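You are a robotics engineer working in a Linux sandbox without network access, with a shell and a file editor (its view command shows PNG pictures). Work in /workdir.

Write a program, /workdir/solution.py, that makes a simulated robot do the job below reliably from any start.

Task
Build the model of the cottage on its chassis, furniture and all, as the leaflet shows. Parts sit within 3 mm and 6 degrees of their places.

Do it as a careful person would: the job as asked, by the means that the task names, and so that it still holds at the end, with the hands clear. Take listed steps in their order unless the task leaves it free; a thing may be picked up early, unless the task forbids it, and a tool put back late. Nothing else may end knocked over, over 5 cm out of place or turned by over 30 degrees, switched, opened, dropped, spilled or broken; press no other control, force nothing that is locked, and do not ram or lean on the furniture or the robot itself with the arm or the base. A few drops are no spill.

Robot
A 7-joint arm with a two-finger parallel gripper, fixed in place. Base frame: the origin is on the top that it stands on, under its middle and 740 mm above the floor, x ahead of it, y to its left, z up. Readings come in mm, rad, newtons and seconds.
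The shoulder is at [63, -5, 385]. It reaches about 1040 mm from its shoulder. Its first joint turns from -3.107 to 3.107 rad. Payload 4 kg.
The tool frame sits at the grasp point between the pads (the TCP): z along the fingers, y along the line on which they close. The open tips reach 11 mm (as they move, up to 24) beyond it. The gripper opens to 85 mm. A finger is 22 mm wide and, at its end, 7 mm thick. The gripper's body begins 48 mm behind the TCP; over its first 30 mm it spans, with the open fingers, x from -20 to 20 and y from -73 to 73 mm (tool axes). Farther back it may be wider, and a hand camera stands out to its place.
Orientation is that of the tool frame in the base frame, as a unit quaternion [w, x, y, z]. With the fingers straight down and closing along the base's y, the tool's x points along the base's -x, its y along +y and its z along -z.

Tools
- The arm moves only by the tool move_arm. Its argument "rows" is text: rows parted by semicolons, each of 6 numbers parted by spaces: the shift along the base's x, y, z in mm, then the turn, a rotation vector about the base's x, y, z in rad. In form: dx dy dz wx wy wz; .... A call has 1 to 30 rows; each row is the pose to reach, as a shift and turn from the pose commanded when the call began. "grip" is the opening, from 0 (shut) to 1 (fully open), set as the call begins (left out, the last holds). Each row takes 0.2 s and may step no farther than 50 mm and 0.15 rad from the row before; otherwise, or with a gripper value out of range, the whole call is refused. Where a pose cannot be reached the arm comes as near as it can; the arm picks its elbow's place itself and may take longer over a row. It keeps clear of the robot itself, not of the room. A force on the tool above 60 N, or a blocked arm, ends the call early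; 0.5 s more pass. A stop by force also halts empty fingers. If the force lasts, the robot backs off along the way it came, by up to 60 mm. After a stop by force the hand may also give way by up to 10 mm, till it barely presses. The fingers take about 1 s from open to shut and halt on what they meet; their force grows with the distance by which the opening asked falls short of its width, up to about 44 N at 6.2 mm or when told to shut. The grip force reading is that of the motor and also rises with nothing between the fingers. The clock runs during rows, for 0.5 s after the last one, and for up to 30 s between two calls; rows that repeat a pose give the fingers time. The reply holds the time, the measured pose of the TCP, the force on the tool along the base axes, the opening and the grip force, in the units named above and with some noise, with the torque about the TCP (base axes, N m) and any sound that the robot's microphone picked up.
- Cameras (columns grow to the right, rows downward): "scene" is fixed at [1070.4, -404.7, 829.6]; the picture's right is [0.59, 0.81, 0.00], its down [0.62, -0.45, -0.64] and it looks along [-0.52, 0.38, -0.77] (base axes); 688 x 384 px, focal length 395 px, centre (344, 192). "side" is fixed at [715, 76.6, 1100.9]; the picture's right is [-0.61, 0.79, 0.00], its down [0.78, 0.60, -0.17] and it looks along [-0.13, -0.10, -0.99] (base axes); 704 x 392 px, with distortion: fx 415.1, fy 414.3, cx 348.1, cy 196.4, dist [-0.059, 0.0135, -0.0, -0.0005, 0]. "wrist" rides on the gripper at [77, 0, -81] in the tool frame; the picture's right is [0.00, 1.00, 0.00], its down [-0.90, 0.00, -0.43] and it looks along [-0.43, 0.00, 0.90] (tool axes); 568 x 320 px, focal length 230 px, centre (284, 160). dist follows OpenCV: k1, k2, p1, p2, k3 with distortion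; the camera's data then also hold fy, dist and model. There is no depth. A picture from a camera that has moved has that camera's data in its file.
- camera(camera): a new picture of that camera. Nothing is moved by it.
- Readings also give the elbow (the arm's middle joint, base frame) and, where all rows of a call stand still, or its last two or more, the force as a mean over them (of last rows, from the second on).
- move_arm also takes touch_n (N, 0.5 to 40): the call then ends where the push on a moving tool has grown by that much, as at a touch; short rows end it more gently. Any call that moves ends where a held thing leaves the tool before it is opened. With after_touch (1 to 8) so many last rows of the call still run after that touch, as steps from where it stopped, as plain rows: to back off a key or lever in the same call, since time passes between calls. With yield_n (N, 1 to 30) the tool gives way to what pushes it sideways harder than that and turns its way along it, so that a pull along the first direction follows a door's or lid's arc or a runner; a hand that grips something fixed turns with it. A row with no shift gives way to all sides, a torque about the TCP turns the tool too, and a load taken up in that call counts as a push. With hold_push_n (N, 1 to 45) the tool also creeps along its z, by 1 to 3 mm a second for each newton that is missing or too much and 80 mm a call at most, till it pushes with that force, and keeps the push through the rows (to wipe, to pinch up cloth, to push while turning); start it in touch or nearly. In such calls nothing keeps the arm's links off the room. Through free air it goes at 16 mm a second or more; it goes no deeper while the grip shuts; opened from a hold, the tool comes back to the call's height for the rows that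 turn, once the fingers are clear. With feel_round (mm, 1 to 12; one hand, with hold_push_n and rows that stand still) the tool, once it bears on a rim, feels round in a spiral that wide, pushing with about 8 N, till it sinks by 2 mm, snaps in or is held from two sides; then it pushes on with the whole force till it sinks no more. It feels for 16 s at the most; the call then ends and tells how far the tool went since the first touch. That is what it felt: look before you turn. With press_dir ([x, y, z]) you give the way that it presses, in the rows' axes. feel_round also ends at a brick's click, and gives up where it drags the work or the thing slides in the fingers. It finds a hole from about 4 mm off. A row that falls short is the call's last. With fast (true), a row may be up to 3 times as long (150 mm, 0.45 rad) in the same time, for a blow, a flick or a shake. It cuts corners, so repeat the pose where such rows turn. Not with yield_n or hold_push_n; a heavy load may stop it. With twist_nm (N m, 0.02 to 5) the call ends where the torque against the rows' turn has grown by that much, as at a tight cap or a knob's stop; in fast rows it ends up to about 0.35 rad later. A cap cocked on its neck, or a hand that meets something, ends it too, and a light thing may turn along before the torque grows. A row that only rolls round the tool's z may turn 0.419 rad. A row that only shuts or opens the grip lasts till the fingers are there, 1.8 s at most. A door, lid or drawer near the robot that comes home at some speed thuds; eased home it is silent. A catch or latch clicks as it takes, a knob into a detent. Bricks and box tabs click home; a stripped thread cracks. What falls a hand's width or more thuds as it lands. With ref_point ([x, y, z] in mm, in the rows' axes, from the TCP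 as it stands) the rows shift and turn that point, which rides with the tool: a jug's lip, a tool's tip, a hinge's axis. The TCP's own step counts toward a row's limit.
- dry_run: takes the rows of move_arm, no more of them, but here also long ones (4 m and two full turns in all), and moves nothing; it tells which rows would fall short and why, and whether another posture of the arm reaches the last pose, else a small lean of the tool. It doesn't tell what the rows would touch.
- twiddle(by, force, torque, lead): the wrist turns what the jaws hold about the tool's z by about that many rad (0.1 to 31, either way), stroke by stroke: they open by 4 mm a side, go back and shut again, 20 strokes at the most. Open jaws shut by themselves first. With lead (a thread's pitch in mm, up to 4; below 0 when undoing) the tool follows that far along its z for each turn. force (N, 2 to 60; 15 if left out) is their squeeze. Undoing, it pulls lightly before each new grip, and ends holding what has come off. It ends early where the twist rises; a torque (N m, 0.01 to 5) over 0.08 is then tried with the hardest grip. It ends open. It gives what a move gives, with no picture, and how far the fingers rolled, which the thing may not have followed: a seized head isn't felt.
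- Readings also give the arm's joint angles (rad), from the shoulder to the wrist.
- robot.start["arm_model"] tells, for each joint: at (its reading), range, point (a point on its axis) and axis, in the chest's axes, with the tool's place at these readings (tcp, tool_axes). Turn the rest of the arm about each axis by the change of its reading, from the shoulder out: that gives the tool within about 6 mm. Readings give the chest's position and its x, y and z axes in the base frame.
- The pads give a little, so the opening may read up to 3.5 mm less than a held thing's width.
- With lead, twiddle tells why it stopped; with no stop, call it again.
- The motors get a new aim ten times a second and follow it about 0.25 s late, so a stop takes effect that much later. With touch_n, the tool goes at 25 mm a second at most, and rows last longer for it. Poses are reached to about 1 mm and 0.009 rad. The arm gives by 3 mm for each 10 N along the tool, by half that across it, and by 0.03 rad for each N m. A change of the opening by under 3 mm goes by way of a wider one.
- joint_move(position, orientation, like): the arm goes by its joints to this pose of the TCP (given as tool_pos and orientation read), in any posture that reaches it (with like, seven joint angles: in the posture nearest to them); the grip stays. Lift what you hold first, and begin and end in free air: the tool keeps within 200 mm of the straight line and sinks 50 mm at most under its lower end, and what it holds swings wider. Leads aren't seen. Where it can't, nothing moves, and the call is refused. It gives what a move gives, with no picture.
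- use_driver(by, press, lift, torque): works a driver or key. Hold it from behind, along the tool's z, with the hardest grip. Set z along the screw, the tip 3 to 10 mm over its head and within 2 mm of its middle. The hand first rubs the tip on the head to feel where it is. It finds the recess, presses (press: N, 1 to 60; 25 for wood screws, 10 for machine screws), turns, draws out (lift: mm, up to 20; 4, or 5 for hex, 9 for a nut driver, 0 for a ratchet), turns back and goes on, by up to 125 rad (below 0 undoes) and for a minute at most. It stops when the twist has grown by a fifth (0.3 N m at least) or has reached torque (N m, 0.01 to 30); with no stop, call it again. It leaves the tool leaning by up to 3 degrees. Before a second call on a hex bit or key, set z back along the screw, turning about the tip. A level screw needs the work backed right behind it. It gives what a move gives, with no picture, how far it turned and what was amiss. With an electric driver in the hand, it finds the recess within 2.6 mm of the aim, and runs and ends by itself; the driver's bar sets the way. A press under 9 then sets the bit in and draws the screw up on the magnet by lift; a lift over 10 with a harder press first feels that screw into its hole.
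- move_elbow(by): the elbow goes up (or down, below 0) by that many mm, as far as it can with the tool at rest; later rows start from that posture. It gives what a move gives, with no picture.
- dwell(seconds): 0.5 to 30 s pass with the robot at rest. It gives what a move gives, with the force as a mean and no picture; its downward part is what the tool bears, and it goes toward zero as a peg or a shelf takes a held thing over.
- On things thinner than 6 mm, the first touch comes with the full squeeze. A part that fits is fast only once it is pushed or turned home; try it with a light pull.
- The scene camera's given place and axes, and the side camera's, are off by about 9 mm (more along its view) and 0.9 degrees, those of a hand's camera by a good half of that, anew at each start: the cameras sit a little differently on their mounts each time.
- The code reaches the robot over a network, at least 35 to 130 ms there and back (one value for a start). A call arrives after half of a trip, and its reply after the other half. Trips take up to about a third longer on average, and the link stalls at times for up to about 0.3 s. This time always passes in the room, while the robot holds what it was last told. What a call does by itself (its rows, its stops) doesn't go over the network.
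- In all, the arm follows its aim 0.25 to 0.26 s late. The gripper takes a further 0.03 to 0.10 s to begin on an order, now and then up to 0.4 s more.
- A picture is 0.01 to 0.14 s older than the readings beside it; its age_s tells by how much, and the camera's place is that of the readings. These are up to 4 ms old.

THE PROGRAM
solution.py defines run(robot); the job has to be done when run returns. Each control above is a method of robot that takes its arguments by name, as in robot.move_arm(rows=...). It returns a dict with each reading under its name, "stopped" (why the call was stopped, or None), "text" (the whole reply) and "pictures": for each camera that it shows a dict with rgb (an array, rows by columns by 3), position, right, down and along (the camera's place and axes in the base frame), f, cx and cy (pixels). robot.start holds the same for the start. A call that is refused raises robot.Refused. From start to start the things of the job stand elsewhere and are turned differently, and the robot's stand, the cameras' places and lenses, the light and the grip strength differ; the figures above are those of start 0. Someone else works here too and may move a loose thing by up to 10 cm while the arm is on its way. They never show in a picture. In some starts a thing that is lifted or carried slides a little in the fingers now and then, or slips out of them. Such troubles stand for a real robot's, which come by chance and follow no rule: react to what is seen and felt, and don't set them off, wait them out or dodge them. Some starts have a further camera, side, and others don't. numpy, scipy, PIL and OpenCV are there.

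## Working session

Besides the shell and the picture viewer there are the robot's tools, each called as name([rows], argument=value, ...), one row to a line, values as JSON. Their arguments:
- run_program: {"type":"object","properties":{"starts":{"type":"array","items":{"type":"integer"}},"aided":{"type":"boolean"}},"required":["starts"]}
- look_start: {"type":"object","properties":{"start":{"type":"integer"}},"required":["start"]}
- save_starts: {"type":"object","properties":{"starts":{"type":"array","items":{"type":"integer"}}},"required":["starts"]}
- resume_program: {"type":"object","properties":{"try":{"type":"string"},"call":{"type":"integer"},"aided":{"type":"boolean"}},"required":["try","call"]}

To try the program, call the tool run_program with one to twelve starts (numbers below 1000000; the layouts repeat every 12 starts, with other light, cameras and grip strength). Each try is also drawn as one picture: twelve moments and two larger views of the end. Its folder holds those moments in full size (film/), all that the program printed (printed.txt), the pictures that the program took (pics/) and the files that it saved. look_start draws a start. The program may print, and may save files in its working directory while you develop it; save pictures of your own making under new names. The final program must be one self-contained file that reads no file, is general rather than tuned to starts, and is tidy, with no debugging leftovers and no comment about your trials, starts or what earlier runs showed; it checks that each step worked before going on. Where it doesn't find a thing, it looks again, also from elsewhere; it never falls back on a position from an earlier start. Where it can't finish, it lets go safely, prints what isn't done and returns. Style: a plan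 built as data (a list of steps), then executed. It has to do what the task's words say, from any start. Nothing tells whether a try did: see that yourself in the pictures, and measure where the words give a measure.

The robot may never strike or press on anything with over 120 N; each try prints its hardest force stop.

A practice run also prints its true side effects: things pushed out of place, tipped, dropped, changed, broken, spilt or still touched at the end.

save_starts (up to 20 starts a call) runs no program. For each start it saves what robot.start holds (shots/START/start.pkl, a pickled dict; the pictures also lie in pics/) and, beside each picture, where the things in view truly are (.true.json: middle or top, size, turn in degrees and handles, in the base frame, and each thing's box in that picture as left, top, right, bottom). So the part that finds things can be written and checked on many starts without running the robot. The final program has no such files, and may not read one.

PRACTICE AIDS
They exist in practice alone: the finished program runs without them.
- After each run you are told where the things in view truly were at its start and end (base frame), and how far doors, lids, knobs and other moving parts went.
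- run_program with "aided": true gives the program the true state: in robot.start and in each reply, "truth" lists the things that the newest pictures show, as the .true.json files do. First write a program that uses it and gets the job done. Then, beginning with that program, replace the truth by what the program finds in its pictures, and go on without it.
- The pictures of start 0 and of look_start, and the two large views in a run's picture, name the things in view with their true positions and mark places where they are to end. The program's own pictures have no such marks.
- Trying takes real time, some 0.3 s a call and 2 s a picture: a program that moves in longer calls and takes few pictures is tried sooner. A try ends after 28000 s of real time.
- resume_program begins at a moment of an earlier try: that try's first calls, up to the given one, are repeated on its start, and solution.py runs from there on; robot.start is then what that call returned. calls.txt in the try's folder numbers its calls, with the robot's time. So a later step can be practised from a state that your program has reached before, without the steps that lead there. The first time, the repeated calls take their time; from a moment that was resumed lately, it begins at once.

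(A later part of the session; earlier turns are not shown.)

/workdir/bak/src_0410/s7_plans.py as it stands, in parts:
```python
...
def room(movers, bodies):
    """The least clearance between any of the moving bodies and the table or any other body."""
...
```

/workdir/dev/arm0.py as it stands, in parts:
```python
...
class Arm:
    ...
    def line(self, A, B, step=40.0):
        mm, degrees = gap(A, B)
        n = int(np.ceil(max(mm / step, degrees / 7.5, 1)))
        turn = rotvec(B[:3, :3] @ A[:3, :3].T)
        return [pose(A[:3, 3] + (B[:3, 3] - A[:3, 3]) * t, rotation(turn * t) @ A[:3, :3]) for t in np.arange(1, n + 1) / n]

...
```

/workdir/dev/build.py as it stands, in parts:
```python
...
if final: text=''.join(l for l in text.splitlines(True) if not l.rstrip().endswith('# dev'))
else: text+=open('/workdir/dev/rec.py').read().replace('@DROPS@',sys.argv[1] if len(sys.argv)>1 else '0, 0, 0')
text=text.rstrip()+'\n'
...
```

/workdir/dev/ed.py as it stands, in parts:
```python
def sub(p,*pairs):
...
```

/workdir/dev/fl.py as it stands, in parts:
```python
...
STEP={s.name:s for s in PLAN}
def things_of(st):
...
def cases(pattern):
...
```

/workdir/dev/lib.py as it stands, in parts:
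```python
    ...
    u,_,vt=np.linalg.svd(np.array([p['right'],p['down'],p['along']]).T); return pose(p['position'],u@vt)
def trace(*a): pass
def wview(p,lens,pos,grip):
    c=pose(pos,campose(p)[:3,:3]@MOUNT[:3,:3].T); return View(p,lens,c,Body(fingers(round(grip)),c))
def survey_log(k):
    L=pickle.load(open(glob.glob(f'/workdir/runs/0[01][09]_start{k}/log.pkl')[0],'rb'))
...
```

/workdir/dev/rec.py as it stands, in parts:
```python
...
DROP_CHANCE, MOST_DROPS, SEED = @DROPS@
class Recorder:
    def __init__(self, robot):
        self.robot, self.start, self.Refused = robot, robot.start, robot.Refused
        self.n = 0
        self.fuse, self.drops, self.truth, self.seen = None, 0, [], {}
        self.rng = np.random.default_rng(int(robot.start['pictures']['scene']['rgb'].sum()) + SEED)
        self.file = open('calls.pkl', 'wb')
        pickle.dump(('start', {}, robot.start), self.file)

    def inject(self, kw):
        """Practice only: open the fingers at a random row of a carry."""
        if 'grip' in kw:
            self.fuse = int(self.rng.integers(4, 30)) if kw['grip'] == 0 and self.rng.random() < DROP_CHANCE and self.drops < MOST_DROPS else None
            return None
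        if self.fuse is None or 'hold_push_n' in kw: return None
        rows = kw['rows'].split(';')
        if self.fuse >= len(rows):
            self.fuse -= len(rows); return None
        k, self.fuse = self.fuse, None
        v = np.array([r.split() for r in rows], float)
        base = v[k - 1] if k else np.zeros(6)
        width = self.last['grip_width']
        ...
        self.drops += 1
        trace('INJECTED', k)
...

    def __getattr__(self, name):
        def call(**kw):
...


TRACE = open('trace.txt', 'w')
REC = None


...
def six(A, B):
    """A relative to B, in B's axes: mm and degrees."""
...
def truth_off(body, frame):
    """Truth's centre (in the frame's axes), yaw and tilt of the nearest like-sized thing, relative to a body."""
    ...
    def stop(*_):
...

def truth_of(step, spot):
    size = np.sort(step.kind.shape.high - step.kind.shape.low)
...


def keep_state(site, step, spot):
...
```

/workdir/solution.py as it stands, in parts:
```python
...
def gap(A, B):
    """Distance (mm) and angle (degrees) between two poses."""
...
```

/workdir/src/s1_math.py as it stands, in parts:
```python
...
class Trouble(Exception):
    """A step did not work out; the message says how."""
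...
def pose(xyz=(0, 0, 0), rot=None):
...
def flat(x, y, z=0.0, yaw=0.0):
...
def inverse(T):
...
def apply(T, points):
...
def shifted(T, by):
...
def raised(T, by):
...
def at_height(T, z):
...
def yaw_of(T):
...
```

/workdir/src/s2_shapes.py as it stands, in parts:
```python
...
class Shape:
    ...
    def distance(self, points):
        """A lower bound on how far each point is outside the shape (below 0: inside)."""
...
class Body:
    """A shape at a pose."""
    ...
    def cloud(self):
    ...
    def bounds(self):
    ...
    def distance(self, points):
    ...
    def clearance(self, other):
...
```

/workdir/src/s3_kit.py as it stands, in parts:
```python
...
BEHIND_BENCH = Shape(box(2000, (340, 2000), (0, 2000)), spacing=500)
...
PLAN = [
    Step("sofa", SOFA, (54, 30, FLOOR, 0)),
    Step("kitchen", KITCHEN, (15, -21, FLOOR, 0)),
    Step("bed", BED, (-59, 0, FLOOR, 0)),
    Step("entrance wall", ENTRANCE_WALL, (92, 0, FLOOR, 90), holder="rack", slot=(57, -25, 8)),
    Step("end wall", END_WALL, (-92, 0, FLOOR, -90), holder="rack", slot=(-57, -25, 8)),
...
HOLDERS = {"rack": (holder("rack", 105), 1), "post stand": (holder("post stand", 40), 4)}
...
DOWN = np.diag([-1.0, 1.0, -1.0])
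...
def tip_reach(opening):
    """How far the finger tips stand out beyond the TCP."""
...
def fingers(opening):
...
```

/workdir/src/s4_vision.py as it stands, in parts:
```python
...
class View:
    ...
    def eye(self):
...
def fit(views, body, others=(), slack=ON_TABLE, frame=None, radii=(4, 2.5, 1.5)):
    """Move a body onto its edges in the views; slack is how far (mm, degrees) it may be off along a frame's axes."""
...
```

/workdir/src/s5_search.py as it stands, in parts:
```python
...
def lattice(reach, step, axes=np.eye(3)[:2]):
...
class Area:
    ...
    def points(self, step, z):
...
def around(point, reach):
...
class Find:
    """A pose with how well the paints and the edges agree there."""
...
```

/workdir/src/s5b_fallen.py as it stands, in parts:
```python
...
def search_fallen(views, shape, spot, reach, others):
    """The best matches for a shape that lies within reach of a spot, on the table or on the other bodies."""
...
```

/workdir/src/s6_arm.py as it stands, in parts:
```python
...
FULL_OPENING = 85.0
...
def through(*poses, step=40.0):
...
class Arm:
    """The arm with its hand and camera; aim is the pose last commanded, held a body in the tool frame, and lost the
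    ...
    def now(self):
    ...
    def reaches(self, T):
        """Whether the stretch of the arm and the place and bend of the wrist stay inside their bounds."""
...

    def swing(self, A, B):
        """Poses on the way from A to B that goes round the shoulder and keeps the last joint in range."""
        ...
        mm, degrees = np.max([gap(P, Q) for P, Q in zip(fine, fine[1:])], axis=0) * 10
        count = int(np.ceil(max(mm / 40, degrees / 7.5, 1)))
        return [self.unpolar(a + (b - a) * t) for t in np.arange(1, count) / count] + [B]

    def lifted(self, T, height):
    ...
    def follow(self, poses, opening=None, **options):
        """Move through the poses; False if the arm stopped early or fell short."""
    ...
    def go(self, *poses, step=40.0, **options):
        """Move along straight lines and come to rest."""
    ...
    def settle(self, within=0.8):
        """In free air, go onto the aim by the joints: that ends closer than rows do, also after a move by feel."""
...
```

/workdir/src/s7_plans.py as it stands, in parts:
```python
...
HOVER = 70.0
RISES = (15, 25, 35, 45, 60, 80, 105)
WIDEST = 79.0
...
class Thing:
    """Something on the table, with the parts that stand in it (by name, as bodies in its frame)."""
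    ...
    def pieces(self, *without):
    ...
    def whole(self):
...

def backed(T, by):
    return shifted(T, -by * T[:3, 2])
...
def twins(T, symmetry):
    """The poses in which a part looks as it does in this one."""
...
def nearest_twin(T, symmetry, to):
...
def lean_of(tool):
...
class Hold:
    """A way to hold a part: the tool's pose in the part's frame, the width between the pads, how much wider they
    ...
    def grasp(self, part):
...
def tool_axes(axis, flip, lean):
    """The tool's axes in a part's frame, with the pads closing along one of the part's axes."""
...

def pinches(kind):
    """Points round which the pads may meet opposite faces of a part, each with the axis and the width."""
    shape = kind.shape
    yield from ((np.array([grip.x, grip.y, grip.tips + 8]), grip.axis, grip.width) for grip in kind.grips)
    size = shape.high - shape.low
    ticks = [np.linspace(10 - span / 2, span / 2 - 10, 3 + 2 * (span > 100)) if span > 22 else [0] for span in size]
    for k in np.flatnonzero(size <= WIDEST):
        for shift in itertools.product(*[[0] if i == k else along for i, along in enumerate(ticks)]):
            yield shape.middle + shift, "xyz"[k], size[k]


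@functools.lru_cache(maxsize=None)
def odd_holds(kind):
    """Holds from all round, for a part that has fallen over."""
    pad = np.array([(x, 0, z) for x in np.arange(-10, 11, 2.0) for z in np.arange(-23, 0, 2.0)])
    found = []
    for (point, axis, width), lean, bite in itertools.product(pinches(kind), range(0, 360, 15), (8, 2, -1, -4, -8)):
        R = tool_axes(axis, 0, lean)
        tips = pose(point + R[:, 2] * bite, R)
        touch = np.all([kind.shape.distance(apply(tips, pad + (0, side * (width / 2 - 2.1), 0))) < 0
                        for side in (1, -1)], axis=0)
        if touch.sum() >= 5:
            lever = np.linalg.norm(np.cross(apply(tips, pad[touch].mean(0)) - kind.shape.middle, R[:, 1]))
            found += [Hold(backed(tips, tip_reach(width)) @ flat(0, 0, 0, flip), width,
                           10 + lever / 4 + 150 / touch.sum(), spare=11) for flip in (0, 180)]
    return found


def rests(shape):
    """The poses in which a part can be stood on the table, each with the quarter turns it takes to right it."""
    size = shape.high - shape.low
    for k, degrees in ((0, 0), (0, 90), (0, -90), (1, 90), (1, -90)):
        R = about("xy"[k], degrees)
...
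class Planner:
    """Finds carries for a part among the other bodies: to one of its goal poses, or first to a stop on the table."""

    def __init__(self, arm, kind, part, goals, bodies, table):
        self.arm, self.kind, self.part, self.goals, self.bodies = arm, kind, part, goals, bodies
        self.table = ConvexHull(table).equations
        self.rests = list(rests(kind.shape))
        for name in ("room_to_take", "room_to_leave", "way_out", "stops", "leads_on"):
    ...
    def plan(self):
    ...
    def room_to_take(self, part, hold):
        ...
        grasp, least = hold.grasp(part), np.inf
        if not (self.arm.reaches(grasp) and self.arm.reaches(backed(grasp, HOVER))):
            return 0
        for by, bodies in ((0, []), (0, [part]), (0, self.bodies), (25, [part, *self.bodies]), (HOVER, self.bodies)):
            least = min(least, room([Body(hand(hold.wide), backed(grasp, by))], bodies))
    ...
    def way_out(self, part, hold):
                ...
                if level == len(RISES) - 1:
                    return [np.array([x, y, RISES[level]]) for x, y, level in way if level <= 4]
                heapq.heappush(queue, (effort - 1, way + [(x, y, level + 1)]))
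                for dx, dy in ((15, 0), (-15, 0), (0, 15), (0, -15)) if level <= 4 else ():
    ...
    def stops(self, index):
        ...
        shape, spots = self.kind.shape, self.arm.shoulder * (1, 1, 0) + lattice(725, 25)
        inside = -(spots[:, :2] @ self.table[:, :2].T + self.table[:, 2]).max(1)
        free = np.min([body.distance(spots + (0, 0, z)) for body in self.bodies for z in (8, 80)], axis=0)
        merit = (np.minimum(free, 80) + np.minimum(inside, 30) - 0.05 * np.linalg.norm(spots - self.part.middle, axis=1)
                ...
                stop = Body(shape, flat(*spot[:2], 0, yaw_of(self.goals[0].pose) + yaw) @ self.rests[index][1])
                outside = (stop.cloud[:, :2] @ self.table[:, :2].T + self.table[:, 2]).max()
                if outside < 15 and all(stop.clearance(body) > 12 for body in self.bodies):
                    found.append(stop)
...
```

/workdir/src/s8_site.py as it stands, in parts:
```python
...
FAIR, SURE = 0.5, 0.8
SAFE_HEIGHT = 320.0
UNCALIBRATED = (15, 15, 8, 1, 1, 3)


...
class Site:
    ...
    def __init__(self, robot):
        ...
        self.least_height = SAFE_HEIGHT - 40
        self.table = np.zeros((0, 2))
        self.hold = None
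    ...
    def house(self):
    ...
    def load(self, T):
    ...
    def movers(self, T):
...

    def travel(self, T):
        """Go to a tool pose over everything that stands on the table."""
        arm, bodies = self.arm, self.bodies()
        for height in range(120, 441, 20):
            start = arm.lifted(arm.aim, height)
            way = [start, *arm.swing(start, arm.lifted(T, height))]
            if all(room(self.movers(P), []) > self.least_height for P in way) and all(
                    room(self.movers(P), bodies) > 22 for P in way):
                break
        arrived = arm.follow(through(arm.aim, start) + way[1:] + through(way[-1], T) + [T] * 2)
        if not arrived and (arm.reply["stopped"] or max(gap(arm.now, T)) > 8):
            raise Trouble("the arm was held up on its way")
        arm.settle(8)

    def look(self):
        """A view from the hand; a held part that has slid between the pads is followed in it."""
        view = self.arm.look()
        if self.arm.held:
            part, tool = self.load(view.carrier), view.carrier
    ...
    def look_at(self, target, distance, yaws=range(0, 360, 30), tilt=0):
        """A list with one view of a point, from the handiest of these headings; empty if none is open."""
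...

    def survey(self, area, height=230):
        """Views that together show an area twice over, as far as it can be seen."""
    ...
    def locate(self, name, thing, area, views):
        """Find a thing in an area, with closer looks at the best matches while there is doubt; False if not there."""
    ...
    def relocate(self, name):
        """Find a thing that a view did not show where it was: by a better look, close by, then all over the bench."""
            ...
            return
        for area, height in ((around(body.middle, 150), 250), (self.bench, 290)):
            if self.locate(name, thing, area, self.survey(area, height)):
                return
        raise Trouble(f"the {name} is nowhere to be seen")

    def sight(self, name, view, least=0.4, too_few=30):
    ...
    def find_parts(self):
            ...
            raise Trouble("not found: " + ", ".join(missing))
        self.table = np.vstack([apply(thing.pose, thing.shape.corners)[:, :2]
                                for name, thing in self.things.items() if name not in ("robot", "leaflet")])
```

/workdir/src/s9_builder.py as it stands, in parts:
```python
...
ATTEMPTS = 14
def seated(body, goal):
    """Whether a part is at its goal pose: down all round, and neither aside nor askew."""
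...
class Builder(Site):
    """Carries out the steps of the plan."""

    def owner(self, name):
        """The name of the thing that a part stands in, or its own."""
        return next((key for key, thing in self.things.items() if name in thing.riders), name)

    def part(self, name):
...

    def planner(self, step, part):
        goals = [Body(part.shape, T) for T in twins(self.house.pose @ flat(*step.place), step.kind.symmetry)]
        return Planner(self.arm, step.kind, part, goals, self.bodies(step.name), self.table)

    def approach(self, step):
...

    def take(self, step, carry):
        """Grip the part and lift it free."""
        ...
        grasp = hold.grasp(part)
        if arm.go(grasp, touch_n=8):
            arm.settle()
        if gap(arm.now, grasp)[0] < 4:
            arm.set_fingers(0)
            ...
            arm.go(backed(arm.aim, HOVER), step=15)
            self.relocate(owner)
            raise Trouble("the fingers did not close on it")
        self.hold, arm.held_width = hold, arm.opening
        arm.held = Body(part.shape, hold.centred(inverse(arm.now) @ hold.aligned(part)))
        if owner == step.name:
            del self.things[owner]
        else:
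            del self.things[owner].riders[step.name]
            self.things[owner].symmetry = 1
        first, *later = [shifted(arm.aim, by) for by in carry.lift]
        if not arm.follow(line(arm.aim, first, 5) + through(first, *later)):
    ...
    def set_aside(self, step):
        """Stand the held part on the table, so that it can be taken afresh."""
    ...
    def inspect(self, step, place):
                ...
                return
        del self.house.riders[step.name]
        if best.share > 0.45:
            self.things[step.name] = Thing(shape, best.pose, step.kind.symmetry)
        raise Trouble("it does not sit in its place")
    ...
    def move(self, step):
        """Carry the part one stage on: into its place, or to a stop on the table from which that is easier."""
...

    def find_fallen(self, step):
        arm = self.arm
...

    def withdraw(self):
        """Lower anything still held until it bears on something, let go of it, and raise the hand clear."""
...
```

View /tmp/a.png

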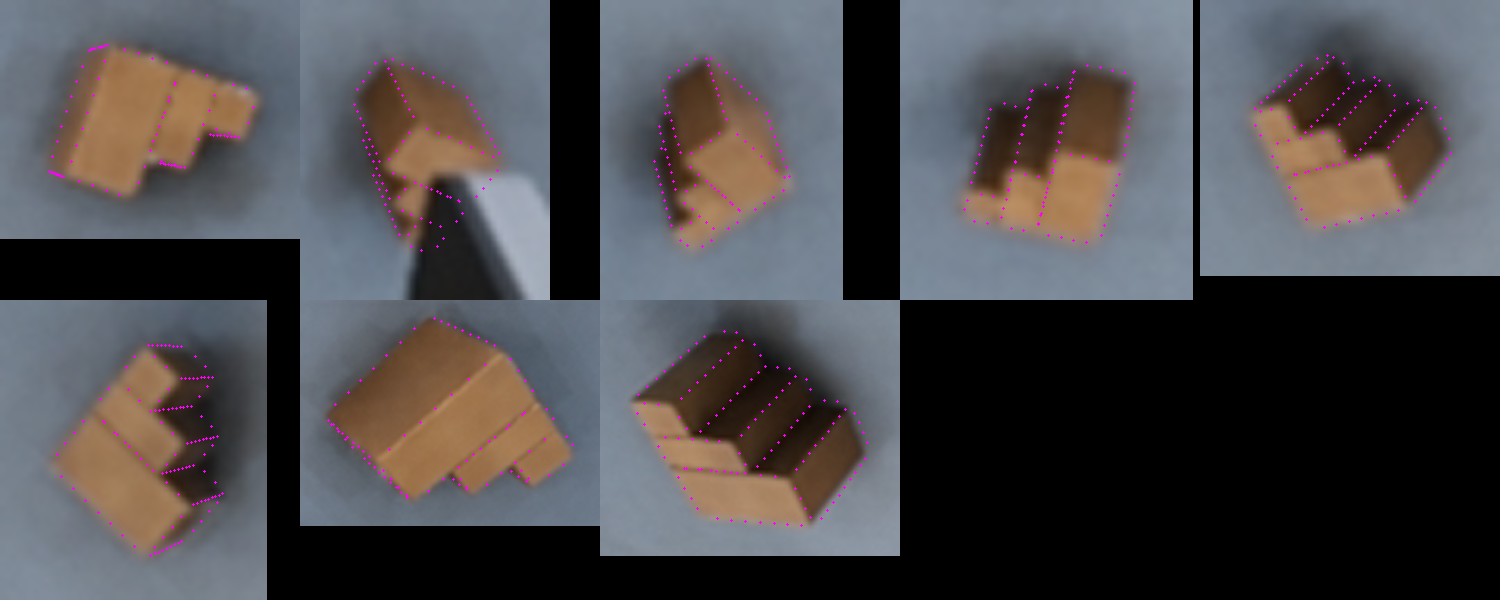

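```bash
cd /workdir; cat dev/g7.py | head -30; cat > dev/g8.py <<'E'
exec(open('/workdir/dev/fl.py').read().split("if __name__")[0])
def found(run): return {os.path.basename(p)[len(run)+1:-4]:np.load(p) for p in glob.glob(f'/workdir/dev/found/{run}_*.npy')}
order=[s.name for s in PLAN]
class Rb:
    def __init__(s,start): s.start=start
only=eval(sys.argv[2]) if len(sys.argv)>2 else range(99)
for k,(R,st,ring,close) in enumerate(cases(sys.argv[1])):
    T=found(R.name).get(st['step'])
    if T is None or k not in only: continue
    step=STEP[st['step']]; th=things_of(st); others=[b for t in th.values() for b in t.pieces()]
    arm=Arm(Rb(R.L[0][2])); arm.out_of_bounds=[Body(BEHIND_BENCH,R.H)]
    goals=[Body(step.kind.shape,G) for G in twins(th['chassis'].pose@flat(*step.place),step.kind.symmetry)]
    part=Body(step.kind.shape,T); out=[]; t0=time.time()
    for _ in range(4):
        c=Planner(arm,step.kind,part,goals,others,st['table']).plan()
        if not c: out.append('NONE'); break
        out.append(f'w{c.hold.width:.0f} lean {lean_of(c.hold.grasp(part)):.0f}>{lean_of(c.goal@c.hold.tool):.0f} lift {c.lift[-1]} '+(f'stop z{c.goal[2,2]:.0f}' if c.relay else 'GOAL'))
        if not c.relay: break
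        part=Body(step.kind.shape,c.goal)
    print(k,step.name,f'tilt {np.degrees(np.arccos(T[2,2])):.0f}',' | '.join(out),f'{time.time()-t0:.0f}s',flush=True)
E
python dev/g8.py 017
```

```text
exec(open('/workdir/dev/g5.py').read().split("if __name__")[0])
rng=np.random.default_rng(int(sys.argv[1])); tally=collections.Counter()
for run in sorted(SC)[1:][int(sys.argv[1])::int(sys.argv[2])]:
    arm,things,table=setup(run); out=[]; t0=time.time()
    for st,part,goals,bodies in steps_of(things):
        if rng.random()<.55 or 'roof' in st.name: continue
        R=[T for T in resting_poses(st.kind.shape) if T[2,2]<.99 and (st.kind.shape.high[1]>3.1 or abs(T[2,1])>.9) and not (st.kind is POST and T[2,2]<-.5)]
        for _ in range(300):
            u=rng.random(); p=part.middle*u+goals[0].middle*(1-u)+rng.normal(size=3)*40; rest=R[rng.integers(len(R))]; rest=pose(-apply(rest,st.kind.shape.middle)*(1,1,0))@rest
            b=Body(part.shape,flat(*p[:2],0,rng.uniform(0,360))@rest)
            if all(b.clearance(o)>1 for o in bodies): break
        else: continue
        t=time.time(); c=chain(arm,st,b,goals,bodies,table); t=time.time()-t; tally[c[-1] if c[-1] in('FAIL','LOOP') else 'ok']+=1
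        out.append(f'{st.name[:6]}[{np.degrees(np.arccos(b.pose[2,2])):.0f},c{min(b.clearance(o) for o in bodies):.0f},r{np.hypot(b.middle[0]-63,b.middle[1]):.0f}]:'+','.join(c)+(f'({t:.0f}s)' if t>4 else ''))
    print(run[-3:],' '.join(out),flush=True)
print(tally)
0 entrance wall tilt 59 w6 lean 65>35 lift [ 0  0 60] GOAL 0s
1 notched wall tilt 92 NONE 2s
2 post 3 tilt 90 w10 lean 16>15 lift [ 0  0 60] stop z0 | w10 lean 45>45 lift [ 0  0 60] stop z1 | w10 lean 0>0 lift [ 0  0 60] GOAL 5s
3 window tilt 96 w38 lean 6>0 lift [ 0  0 60] stop z0 | w52 lean 45>45 lift [ 0  0 60] stop z1 | w23 lean 0>0 lift [ 0  0 60] GOAL 4s
4 main roof tilt 25 w44 lean 25>0 lift [ 15 -15  60] GOAL 2s
7 end wall tilt 110 NONE 2s
8 post 2 tilt 90 w10 lean 15>15 lift [ 0  0 60] stop z0 | w10 lean 45>45 lift [ 0  0 60] stop z1 | w10 lean 0>0 lift [ 0  0 60] GOAL 3s
9 window tilt 1 w23 lean 1>0 lift [ 0  0 60] GOAL 0s
10 main roof tilt 0 w44 lean 5>5 lift [ 0  0 60] GOAL 0s
12 sofa tilt 13 w20 lean 13>0 lift [ 0  0 60] GOAL 1s
13 bed tilt 0 w38 lean 0>0 lift [ 0  0 60] GOAL 0s
14 entrance wall tilt 88 w78 lean 30>30 lift [ 0  0 60] stop z0 | w6 lean 35>55 lift [ 0  0 60] GOAL 2s
15 end wall tilt 1 w6 lean 10>10 lift [ 0  0 60] GOAL 0s
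16 notched wall tilt 0 w6 lean 0>0 lift [ 0  0 60] GOAL 0s
17 railing tilt 1 w6 lean 1>0 lift [ 0  0 60] GOAL 0s
18 post 4 tilt 89 w10 lean 2>0 lift [ 0  0 60] stop z0 | w10 lean 30>60 lift [ 0  0 60] stop z1 | w10 lean 0>0 lift [ 0  0 60] GOAL 4s
20 main roof tilt 6 w44 lean 6>0 lift [ 0  0 60] GOAL 0s
```

```bash
cd /workdir; cat > /tmp/e.py <<'E'
exec(open('/workdir/dev/ed.py').read())
# --- pinches per solid
s=open('/workdir/src/s7_plans.py').read()
a=s.index('def pinches(kind)'); b=s.index('def rests(shape)')
s=s[:a]+'''def pinches(kind):
    """Points round which the pads may meet opposite faces of a part, each with the axis and the width."""
    yield from ((np.array([grip.x, grip.y, grip.tips + 8]), grip.axis, grip.width) for grip in kind.grips)
    thin = np.ptp(kind.shape.corners[:, 1]) < 7
    for corners in [kind.shape.corners] + [solid.corners for solid in kind.shape.solids] * bool(thin):
        size, middle = np.ptp(corners, axis=0), (corners.min(0) + corners.max(0)) / 2
        ticks = [np.linspace(10 - span / 2, span / 2 - 10, 3 + 2 * (span > 100)) if span > 22 else [0] for span in size]
        for k in np.flatnonzero((size <= WIDEST) & (size > (0 if corners is kind.shape.corners else 25))):
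            for shift in itertools.product(*[[0] if i == k else along for i, along in enumerate(ticks)]):
                yield middle + shift, "xyz"[k], size[k]


@functools.lru_cache(maxsize=None)
def odd_holds(kind):
    """Holds from all round, for a part that has fallen over."""
    pad = np.array([(x, 0, z) for x in np.arange(-10, 11, 2.0) for z in np.arange(-23, 0, 2.0)])
    part, found = Body(kind.shape, np.eye(4)), []
    for (point, axis, width), lean, bite in itertools.product(pinches(kind), range(0, 360, 15), (8, 2, -1, -4, -8)):
        R = tool_axes(axis, 0, lean)
        for aside in (0, 7, -7) if axis == "x" and width > 25 else (0,):
            tips = pose(point + R[:, 2] * bite + R[:, 0] * aside, R)
            tool = backed(tips, tip_reach(width))
            touch = np.all([kind.shape.distance(apply(tips, pad + (0, side * (width / 2 - 2.1), 0))) < 0
                            for side in (1, -1)], axis=0)
            if touch.sum() >= 5 and part.clearance(Body(fingers(int(width) + 5), tool)) > 0.5:
                lever = np.linalg.norm(np.cross(apply(tips, pad[touch].mean(0)) - kind.shape.middle, R[:, 1]))
                cost = 10 + lever / 4 + 150 / touch.sum() + max(width - 72, 0)
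                found += [Hold(tool @ flat(0, 0, 0, flip), width, cost, spare=11) for flip in (0, 180)]
    return found


'''+s[b:]
open('/workdir/src/s7_plans.py','w').write(s)
sub('s7_plans.py',
('''    def __init__(self, arm, kind, part, goals, bodies, table):
        self.arm, self.kind, self.part, self.goals, self.bodies = arm, kind, part, goals, bodies
''','''    def __init__(self, arm, kind, part, goals, bodies, table, misses=()):
        self.arm, self.kind, self.part, self.goals, self.bodies, self.misses = arm, kind, part, goals, bodies, misses
'''),
('''    """Finds carries for a part among the other bodies: to one of its goal poses, or first to a stop on the table."""
''','''    """Finds carries for a part among the other bodies: to one of its goal poses, or first to a stop on the table.
    It keeps away from the misses, tool poses in which the fingers have failed to get hold."""
'''),
('''        if not (self.arm.reaches(grasp) and self.arm.reaches(backed(grasp, HOVER))):
            return 0
''','''        missed = any(max(gap(nearest_twin(grasp, 2, miss), miss)) < 12 for miss in self.misses)
        if missed or not (self.arm.reaches(grasp) and self.arm.reaches(backed(grasp, HOVER))):
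            return 0
'''),
('''                    return [np.array([x, y, RISES[level]]) for x, y, level in way if level <= 4]
''','''                    last = next(k for k, place in enumerate(way) if place[:2] == (x, y))
                    return [np.array([x, y, RISES[level]]) for x, y, level in way[:last + 1]]
'''))
sub('s6_arm.py',
('    def swing(self, A, B):','    def swing(self, A, B, step=40.0):'),
('max(mm / 40, degrees / 7.5, 1)','max(mm / step, degrees / 7.5, 1)'))
s=open('/workdir/src/s8_site.py').read()
a=s.index('    def travel(self, T)'); b=s.index('        if not arrived')
s=s[:a]+'''    def travel(self, T):
        """Go to a tool pose over what stands on the table; a load goes slowly, and no higher than it must."""
        arm, bodies = self.arm, self.bodies()
        least, step = (LOAD_HEIGHT, 20) if arm.held else (self.least_height, 40)
        way = [arm.aim, *arm.swing(arm.aim, T, step)]
        if arm.held:
            way[1:-1] = [at_height(P, min(arm.aim[2, 3], T[2, 3])) for P in way[1:-1]]

        def clear_height(P):
            P = arm.lifted(P, P[2, 3] + least - room(self.movers(P), []))
            while P[2, 3] < 440 and room(self.movers(P), bodies) < 20:
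                P = arm.lifted(P, P[2, 3] + 10)
            return P[2, 3]
        needs, index = np.array([clear_height(P) for P in way]), np.arange(len(way))
        heights = (needs - step * (np.abs(index - index[:, None]) - 1).clip(0)).max(1)
        way = [arm.lifted(P, height) for P, height in zip(way, heights)]
        arrived = arm.follow(through(arm.aim, way[0], step=step) + way[1:] + through(way[-1], T, step=step) + [T] * 2)
'''+s[b:]
open('/workdir/src/s8_site.py','w').write(s)
sub('s8_site.py',
('SAFE_HEIGHT = 320.0\n','SAFE_HEIGHT = 320.0\nLOAD_HEIGHT = 44.0\n'),
('''    def survey(self, area''','''    def look_round(self, spot, distance, count):
        """Views from several sides of what lies at a spot, on top of whatever is known to stand there."""
        column = spot * (1, 1, 0) + np.array([(x, y, z) for x, y, _ in lattice(10, 10) for z in range(15, 170, 5)])
        taken = np.any([body.distance(column) < 0 for body in self.bodies("robot", "leaflet")], axis=0)
        target = np.r_[spot[:2], column[taken, 2].max(initial=15) + 10]
        first = yaw_of(self.arm.aim @ DOWN)
        return [view for yaw in np.linspace(first, first + 360, count, endpoint=False)
                for view in self.look_at(target, distance, yaw + np.array([0, 20, -20, 40, -40]), 10)]

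    def survey(self, area'''),
('''        for area, height in ((around(body.middle, 150), 250), (self.bench, 290)):
            if self.locate(name, thing, area, self.survey(area, height)):
                return
        raise Trouble(f"the {name} is nowhere to be seen")
''','''        near = around(body.middle, 150)
        if thing.pose[2, 2] > 0.999 and thing.pose[2, 3] < 1 and self.locate(name, thing, near, self.survey(near, 250)):
            return
        if name in HOLDERS or name == "chassis":
            if not self.locate(name, thing, self.bench, self.survey(self.bench, 290)):
                raise Trouble(f"the {name} is nowhere to be seen")
        else:
            self.find_fallen(name, thing)

    def find_fallen(self, name, thing):
        """Find a part that may lie any way up, from its last known pose outward."""
        self.things.pop(name, None)
        shape, last, others = thing.shape, thing.whole().middle, self.bodies()
        farther = [(last + by, 140) for by in lattice(240, 240) if by.any() and within(self.table, last + by) > -90]
        views, finds = [], []
        for spot, reach in [(last, 40), (last, 140), *sorted(farther, key=lambda tile: -within(self.table, tile[0]))]:
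            if reach == 40 or spot is not last:
                views = self.look_round(spot, 290, 6)
            for find in search_fallen(views, shape, spot, reach, others)[:1]:
                middle = apply(find.pose, shape.middle)
                trace("fallen", reach, find.paints, find.edges, middle, len(views))  # dev
                if find.edges > 0.3 and all(np.linalg.norm(apply(other.pose, shape.middle) - middle) > 5 for other in finds):
                    views += self.look_round(middle, 170 + shape.radius, 3)
                    finds += search_fallen(views, shape, middle, 15, others)
            best = max(finds, key=lambda find: find.score, default=Find(thing.pose, 0, 0))
            trace("best", best.paints, best.edges, apply(best.pose, shape.middle), len(views))  # dev
            if best.edges + best.paints / 2 > (0.7 if reach == 40 else FAIR):
                likely = [find.pose for find in finds if find.score > best.score - 0.06]
                T = min(likely, key=lambda T: sum(gap(nearest_twin(T, thing.symmetry, thing.pose), at_height(thing.pose, T[2, 3]))))
                self.things[name] = Thing(shape, laid_flat(views, Body(shape, T), others), thing.symmetry)
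                trace("FOUND", apply(T, shape.middle), lean_of(T @ pose(rot=DOWN)), six(self.things[name].pose, T), "true", truth_off(Body(shape, T), np.eye(4)))  # dev
                keep_state(self, name, last)  # dev
                return
        raise Trouble(f"the {name} is nowhere to be seen")
'''),
('''        self.table = np.vstack([apply(thing.pose, thing.shape.corners)[:, :2]
                                for name, thing in self.things.items() if name not in ("robot", "leaflet")])
''','''        self.table = ConvexHull(np.vstack([body.cloud[:, :2] for body in self.bodies("robot", "leaflet")])).equations
'''),
('self.table = np.zeros((0, 2))','self.table = None'))
sub('s7_plans.py',
('''        self.table = ConvexHull(table).equations
        self.rests = list''','''        self.table = table
        self.rests = list'''),
('''        inside = -(spots[:, :2] @ self.table[:, :2].T + self.table[:, 2]).max(1)
''','''        inside = within(self.table, spots)
'''),
('''                outside = (stop.cloud[:, :2] @ self.table[:, :2].T + self.table[:, 2]).max()
                if outside < 15 and all(''','''                if within(self.table, stop.cloud).min() > -15 and all('''),
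('''def backed(T, by):''','''def within(outline, points):
    """How far points lie inside a convex outline on the table, which is given by the equations of its sides."""
    return -(points[..., :2] @ outline[:, :2].T + outline[:, 2]).max(-1)


def backed(T, by):'''))
open('/workdir/src/s5b_fallen.py','a').write('''

def laid_flat(views, body, others):
    """A fitted pose set right on the table, if the body all but lies there with a whole face."""
    normals = ConvexHull(body.cloud).equations[:, :3]
    down = normals[normals[:, 2].argmin()]
    T = pose(body.middle, Rotation.align_vectors([(0, 0, -1)], [down])[0].as_matrix()) @ shifted(body.pose, -body.middle)
    laid = Body(body.shape, raised(T, -Body(body.shape, T).bounds[0][2]))
    if down[2] > -0.99 or abs(laid.middle[2] - body.middle[2]) > 2.5:
        return body.pose
    return fit(views, laid, others, frame=pose(laid.middle), radii=(2.5, 1.5)).pose
''')
s=open('/workdir/src/s9_builder.py').read()
a=s.index('    def find_fallen(self, step)'); b=s.index('    def withdraw(')
s=s[:a]+'''    def recover(self, step):
        """Find a part that has slipped from the fingers; it may have fallen right into its place."""
        arm = self.arm
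        trace("FALLEN", arm.now[:3, 3])  # dev
        arm.go(backed(arm.aim, 40), step=15)
        arm.go(arm.lifted(arm.aim, 200), step=20, opening=FULL_OPENING)
        self.find_fallen(step.name, Thing(step.kind.shape, arm.lost, step.kind.symmetry))

    def carry_out(self, step):
        """Bring one part into its place, from whatever state the last attempt has left it in."""
        trace("=====", step.name, self.arm.reply["time_s"], time.process_time())  # dev
        self.misses = []
        for _ in range(ATTEMPTS):
            try:
                if self.arm.held:
                    self.set_aside(step)
                elif self.owner(step.name) not in self.things:
                    self.recover(step)
                elif not self.in_place(step):
                    self.move(step)
            except Trouble as trouble:
                print(f"{step.name}: {trouble}; trying again")
                trace("TROUBLE", trouble)  # dev
                if "no way to" in str(trouble) or "nowhere" in str(trouble): return give_up(self, step)  # dev
            if self.owner(step.name) == "chassis":
                return
        return give_up(self, step)  # dev
        raise Trouble(f"the {step.name} would not go into its place")

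'''+s[b:]
open('/workdir/src/s9_builder.py','w').write(s)
sub('s9_builder.py',
('''    """Carries out the steps of the plan."""
''','''    """Carries out the steps of the plan."""

    def __init__(self, robot):
        super().__init__(robot)
        self.misses = []
'''),
('''    def planner(self, step, part):
        goals = [Body(part.shape, T) for T in twins(self.house.pose @ flat(*step.place), step.kind.symmetry)]
        return Planner(self.arm, step.kind, part, goals, self.bodies(step.name), self.table)
''','''    def goals(self, step):
        return [Body(step.kind.shape, T) for T in twins(self.house.pose @ flat(*step.place), step.kind.symmetry)]

    def planner(self, step, part):
        return Planner(self.arm, step.kind, part, self.goals(step), self.bodies(step.name), self.table, self.misses)

    def in_place(self, step):
        """Whether a loose part turns out to sit in its place; then it counts as built in."""
        for goal in self.goals(step):
            if seated(self.part(step.name), goal.pose):
                del self.things[step.name]
                self.house.riders[step.name] = Body(goal.shape, inverse(self.house.pose) @ goal.pose)
                return True
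        return False
'''),
('''        if arm.go(grasp, touch_n=8):
            arm.settle()
''','''        for T in (backed(grasp, 28), grasp):
            if not arm.go(T, touch_n=8):
                break
            arm.settle()
'''),
('''            self.relocate(owner)
            raise Trouble("the fingers did not close on it")
''','''            self.relocate(owner)
            if max(gap(self.part(step.name).pose, part.pose)) < 2.5:
                self.misses.append(grasp)
                if len(self.misses) % 2 == 0:
                    self.lose(step, part.pose)
            raise Trouble("the fingers did not close on it")
'''),
('''        if owner == step.name:
            del self.things[owner]
        else:
            del self.things[owner].riders[step.name]
            self.things[owner].symmetry = 1
''','''        self.lose(step, part.pose)
'''),
('''    def take(self, step, carry):''','''    def lose(self, step, last):
        """Strike a part from the things whose place is known."""
        owner, self.arm.lost = self.owner(step.name), last
        if owner == step.name:
            del self.things[owner]
        else:
            del self.things[owner].riders[step.name]
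            self.things[owner].symmetry = 1

    def take(self, step, carry):'''),
('''        del self.house.riders[step.name]
        if best.share > 0.45:
''','''        self.lose(step, goal)
        if best.share > 0.45:
'''))
s=open('/workdir/dev/rec.py').read()
s=s[:s.index('def truth_of(step')]+'''def keep_state(site, name, spot):
    state = {k: (t.pose, {n: b.pose for n, b in t.riders.items()}) for k, t in site.things.items()}
    with open('states.pkl', 'ab') as f:
        pickle.dump(dict(n=REC.n, lost=site.arm.lost, step=name, spot=spot, things=state, truth=REC.truth, table=site.table), f)


def give_up(site, step):
    trace('GIVEN UP', step.name); print('GIVEN UP', step.name)
    keep_state(site, step.name, None)
    if site.arm.held: raise Trouble('given up with it in the hand')
'''
s=s.replace("self.rng.random() < DROP_CHANCE and","self.rng.random() < DROP_CHANCE * (1 if self.last['grip_width'] < 24 else 0.5) and self.fresh() and")
s=s.replace("    def __getattr__(self, name):","""    def fresh(self):
        new, self.step = self.step != STEP_NOW, STEP_NOW
        return new

    def __getattr__(self, name):""").replace("self.n = 0\n","self.n, self.step = 0, None\n").replace("REC = None\n","REC = STEP_NOW = None\n")
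s=s.replace("def trace(*a):\n","def trace(*a):\n    global STEP_NOW\n    if a[0] == '=====': STEP_NOW = a[1]\n")
s=s.replace("self.rng.random() < DROP_CHANCE * (1 if self.last['grip_width'] < 24 else 0.5) and self.fresh() and","self.fresh() and self.rng.random() < DROP_CHANCE * (1 if self.last['grip_width'] < 24 else 0.5) and")
open('/workdir/dev/rec.py','w').write(s)
s=open('/workdir/dev/g8.py').read()
s=s.replace("others,st['table'])","others,ConvexHull(st['table']).equations if st['table'].shape[1]==2 else st['table'])")
open('/workdir/dev/g8.py','w').write(s)
E
python /tmp/e.py; python dev/g8.py 017 "(0,1,2,3,7,14)"; cat > /tmp/t.py <<'E'
exec(open('/workdir/dev/lib.py').read())
for s in PLAN:
    t=time.time(); print(s.name,len(odd_holds(s.kind)),sorted({round(h.width) for h in odd_holds(s.kind)}),round(time.time()-t,1))
E
python /tmp/t.py
```

```text
0 entrance wall tilt 59 w6 lean 65>35 lift [ 0  0 15] GOAL 1s
1 notched wall tilt 92 NONE 5s
2 post 3 tilt 90 w10 lean 16>15 lift [ 0  0 15] stop z0 | w10 lean 45>45 lift [ 0  0 15] stop z1 | w10 lean 0>0 lift [ 0  0 15] GOAL 5s
3 window tilt 96 w38 lean 6>0 lift [ 0  0 15] stop z0 | w52 lean 45>45 lift [ 0  0 15] stop z1 | w23 lean 0>0 lift [ 0  0 15] GOAL 7s
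7 end wall tilt 110 NONE 2s
14 entrance wall tilt 88 w78 lean 30>30 lift [ 0  0 15] stop z0 | w6 lean 35>55 lift [ 0  0 15] GOAL 3s
sofa 5518 [20, 32, 45, 46] 2.1
kitchen 6710 [19, 41, 60] 3.1
bed 9324 [36, 38, 48] 4.1
entrance wall 3354 [6, 50, 68, 78] 2.0
end wall 3452 [6, 60, 68, 78] 2.1
partition 3356 [6, 40, 60, 70] 1.9
notched wall 5436 [6, 59, 68, 78] 4.8
long wall 4952 [6, 68, 78] 2.6
railing 6572 [6, 28, 38, 56, 78] 3.1
post 1 2016 [10, 78] 1.2
post 2 2016 [10, 78] 0.0
post 3 2016 [10, 78] 0.0
post 4 2016 [10, 78] 0.0
window 11286 [23, 38, 52] 5.1
porch roof 9644 [28, 55, 56] 5.1
main roof 508 [44, 53] 1.3
steps 9996 [24, 28, 30] 3.8
chimney 1764 [17, 38] 0.6
```

```bash
cd /workdir && ls -la . src dev && wc -l src/*.py
```

```text
.:
total 136
drwxr-xr-x  9 agent agent  4096 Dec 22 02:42 .
drwxr-xr-x 22 root  root   4096 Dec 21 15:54 ..
-rw-r--r--  1 agent agent    22 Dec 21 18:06 .gitignore
drwxr-xr-x  5 agent agent  4096 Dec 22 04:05 bak
drwxr-xr-x  3 agent agent  4096 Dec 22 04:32 dev
drwxr-xr-x  2 agent agent  4096 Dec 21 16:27 pics
drwxr-xr-x 46 agent agent  4096 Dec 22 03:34 runs
drwxr-xr-x 34 agent agent  4096 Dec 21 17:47 shots
-rw-r--r--  1 agent agent 87490 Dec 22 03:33 solution.py
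drwxr-xr-x  2 agent agent  4096 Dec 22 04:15 src
drwxr-xr-x  3 agent agent  4096 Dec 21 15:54 start0
-rw-r--r--  1 agent agent     0 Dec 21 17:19 trace.txt

dev:
total 315236
drwxr-xr-x 3 agent agent      4096 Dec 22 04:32 .
drwxr-xr-x 9 agent agent      4096 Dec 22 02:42 ..
-rw-r--r-- 1 agent agent     23070 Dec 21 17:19 all12.pkl
-rw-r--r-- 1 agent agent      4058 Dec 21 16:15 arm0.py
-rw-r--r-- 1 agent agent       474 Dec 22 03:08 build.py
-rw-r--r-- 1 agent agent       939 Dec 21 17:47 c1.py
-rw-r--r-- 1 agent agent       807 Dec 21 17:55 c2.py
-rw-r--r-- 1 agent agent      1128 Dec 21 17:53 c3.py
-rw-r--r-- 1 agent agent      4010 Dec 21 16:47 cal12.pkl
-rw-r--r-- 1 agent agent      2906 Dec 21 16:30 collect.py
-rw-r--r-- 1 agent agent      1516 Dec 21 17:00 d1.py
-rw-r--r-- 1 agent agent       357 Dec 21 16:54 d1.sh
-rw-r--r-- 1 agent agent       385 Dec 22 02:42 d2.py
-rw-r--r-- 1 agent agent      1034 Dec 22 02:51 d3.py
-rw-r--r-- 1 agent agent       765 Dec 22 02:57 d4.py
-rw-r--r-- 1 agent agent      1980 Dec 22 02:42 data.py
-rw-r--r-- 1 agent agent      1328 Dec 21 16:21 deck_cam.pkl
-rw-r--r-- 1 agent agent      1328 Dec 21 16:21 deck_mix.pkl
-rw-r--r-- 1 agent agent      1328 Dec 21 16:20 deck_tool.pkl
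-rw-r--r-- 1 agent agent      4374 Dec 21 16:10 deckfit.py
-rw-r--r-- 1 agent agent      4558 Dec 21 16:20 deckfit2.py
-rw-r--r-- 1 agent agent       768 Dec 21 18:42 e1.py
-rw-r--r-- 1 agent agent      1067 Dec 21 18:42 e2.py
-rw-r--r-- 1 agent agent      1841 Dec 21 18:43 e3.py
-rw-r--r-- 1 agent agent      1071 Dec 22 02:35 e4.py
-rw-r--r-- 1 agent agent       170 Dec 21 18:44 ed.py
-rw-r--r-- 1 agent agent       971 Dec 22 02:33 ev.py
-rw-r--r-- 1 agent agent       643 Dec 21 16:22 f1.py
-rw-r--r-- 1 agent agent      1570 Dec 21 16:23 f2.py
-rw-r--r-- 1 agent agent      2433 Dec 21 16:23 f3.py
-rw-r--r-- 1 agent agent      2203 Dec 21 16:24 f4.py
-rw-r--r-- 1 agent agent      1375 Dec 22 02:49 f5.py
-rw-r--r-- 1 agent agent      1963 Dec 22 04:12 ff.py
-rw-r--r-- 1 agent agent       161 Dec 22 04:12 ff.sh
-rw-r--r-- 1 agent agent      1523 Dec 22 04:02 fl.py
-rw-r--r-- 1 agent agent       182 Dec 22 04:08 fm.py
drwxr-xr-x 2 agent agent      4096 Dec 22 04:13 found
-rw-r--r-- 1 agent agent      1333 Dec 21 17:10 g1.py
-rw-r--r-- 1 agent agent      1767 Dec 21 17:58 g2.py
-rw-r--r-- 1 agent agent      1408 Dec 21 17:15 g3.py
-rw-r--r-- 1 agent agent      1349 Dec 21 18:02 g4.py
-rw-r--r-- 1 agent agent      2240 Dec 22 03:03 g5.py
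-rw-r--r-- 1 agent agent      1427 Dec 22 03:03 g6.py
-rw-r--r-- 1 agent agent      1280 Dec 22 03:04 g7.py
-rw-r--r-- 1 agent agent      1378 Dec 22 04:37 g8.py
-rw-r--r-- 1 agent agent      3803 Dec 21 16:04 head.py
-rw-r--r-- 1 agent agent      1066 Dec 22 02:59 l1.py
-rw-r--r-- 1 agent agent       171 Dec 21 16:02 leaf.py
-rw-r--r-- 1 agent agent       378 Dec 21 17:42 lf.py
-rw-r--r-- 1 agent agent       551 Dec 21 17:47 lf2.py
-rw-r--r-- 1 agent agent      2602 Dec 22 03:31 lib.py
-rw-r--r-- 1 agent agent      1341 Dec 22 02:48 mk.py
-rw-r--r-- 1 agent agent       440 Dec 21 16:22 mounts.pkl
-rw-r--r-- 1 agent agent      1129 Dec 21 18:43 o1.py
-rw-r--r-- 1 agent agent       787 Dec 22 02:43 o2.py
-rw-r--r-- 1 agent agent       719 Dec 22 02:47 o3.py
-rw-r--r-- 1 agent agent   2017595 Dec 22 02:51 paints.pkl
-rw-r--r-- 1 agent agent       654 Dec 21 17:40 pics.py
-rw-r--r-- 1 agent agent     16212 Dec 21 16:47 poses12.pkl
-rw-r--r-- 1 agent agent      2267 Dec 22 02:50 ps.py
-rw-r--r-- 1 agent agent      1113 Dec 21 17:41 r1.py
-rw-r--r-- 1 agent agent      4290 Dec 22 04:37 rec.py
-rw-r--r-- 1 agent agent       814 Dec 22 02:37 replay.py
-rw-r--r-- 1 agent agent       459 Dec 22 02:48 sc.py
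-rw-r--r-- 1 agent agent 320397221 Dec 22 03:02 scenes.pkl
-rw-r--r-- 1 agent agent      2568 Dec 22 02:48 sf.py
-rw-r--r-- 1 agent agent      5334 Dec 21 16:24 shapefit.py
-rw-r--r-- 1 agent agent       705 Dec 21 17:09 st1.py
-rw-r--r-- 1 agent agent      1231 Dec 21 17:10 st2.py
-rw-r--r-- 1 agent agent       387 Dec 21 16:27 t0.py
-rw-r--r-- 1 agent agent       913 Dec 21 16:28 t1.py
-rw-r--r-- 1 agent agent       191 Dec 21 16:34 t2.py
-rw-r--r-- 1 agent agent      2750 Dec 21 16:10 util.py
-rw-r--r-- 1 agent agent       875 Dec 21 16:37 v1.py
-rw-r--r-- 1 agent agent       955 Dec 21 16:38 v2.py
-rw-r--r-- 1 agent agent      1842 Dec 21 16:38 v3.py
-rw-r--r-- 1 agent agent      1411 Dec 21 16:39 v4.py
-rw-r--r-- 1 agent agent       811 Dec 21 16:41 v5.py
-rw-r--r-- 1 agent agent       789 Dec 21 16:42 v6.py
-rw-r--r-- 1 agent agent       270 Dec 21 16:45 v7.py
-rw-r--r-- 1 agent agent       399 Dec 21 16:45 v8.py
-rw-r--r-- 1 agent agent      2116 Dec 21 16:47 v9.py
-rw-r--r-- 1 agent agent      6091 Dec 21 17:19 x1.py

src:
total 124
drwxr-xr-x 2 agent agent  4096 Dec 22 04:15 .
drwxr-xr-x 9 agent agent  4096 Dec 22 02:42 ..
-rw-r--r-- 1 agent agent  1696 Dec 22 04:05 s1_math.py
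-rw-r--r-- 1 agent agent  7928 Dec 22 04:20 s2_shapes.py
-rw-r--r-- 1 agent agent  8574 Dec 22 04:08 s3_kit.py
-rw-r--r-- 1 agent agent  9544 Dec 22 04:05 s4_vision.py
-rw-r--r-- 1 agent agent 10637 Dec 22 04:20 s5_search.py
-rw-r--r-- 1 agent agent 10199 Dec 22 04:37 s5b_fallen.py
-rw-r--r-- 1 agent agent  7075 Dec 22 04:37 s6_arm.py
-rw-r--r-- 1 agent agent 14662 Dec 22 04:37 s7_plans.py
-rw-r--r-- 1 agent agent 15767 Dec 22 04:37 s8_site.py
-rw-r--r-- 1 agent agent 12712 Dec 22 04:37 s9_builder.py
   86 src/s1_math.py
  158 src/s2_shapes.py
  157 src/s3_kit.py
  197 src/s4_vision.py
  205 src/s5_search.py
  170 src/s5b_fallen.py
  135 src/s6_arm.py
  290 src/s7_plans.py
  272 src/s8_site.py
  263 src/s9_builder.py
 1933 total
```

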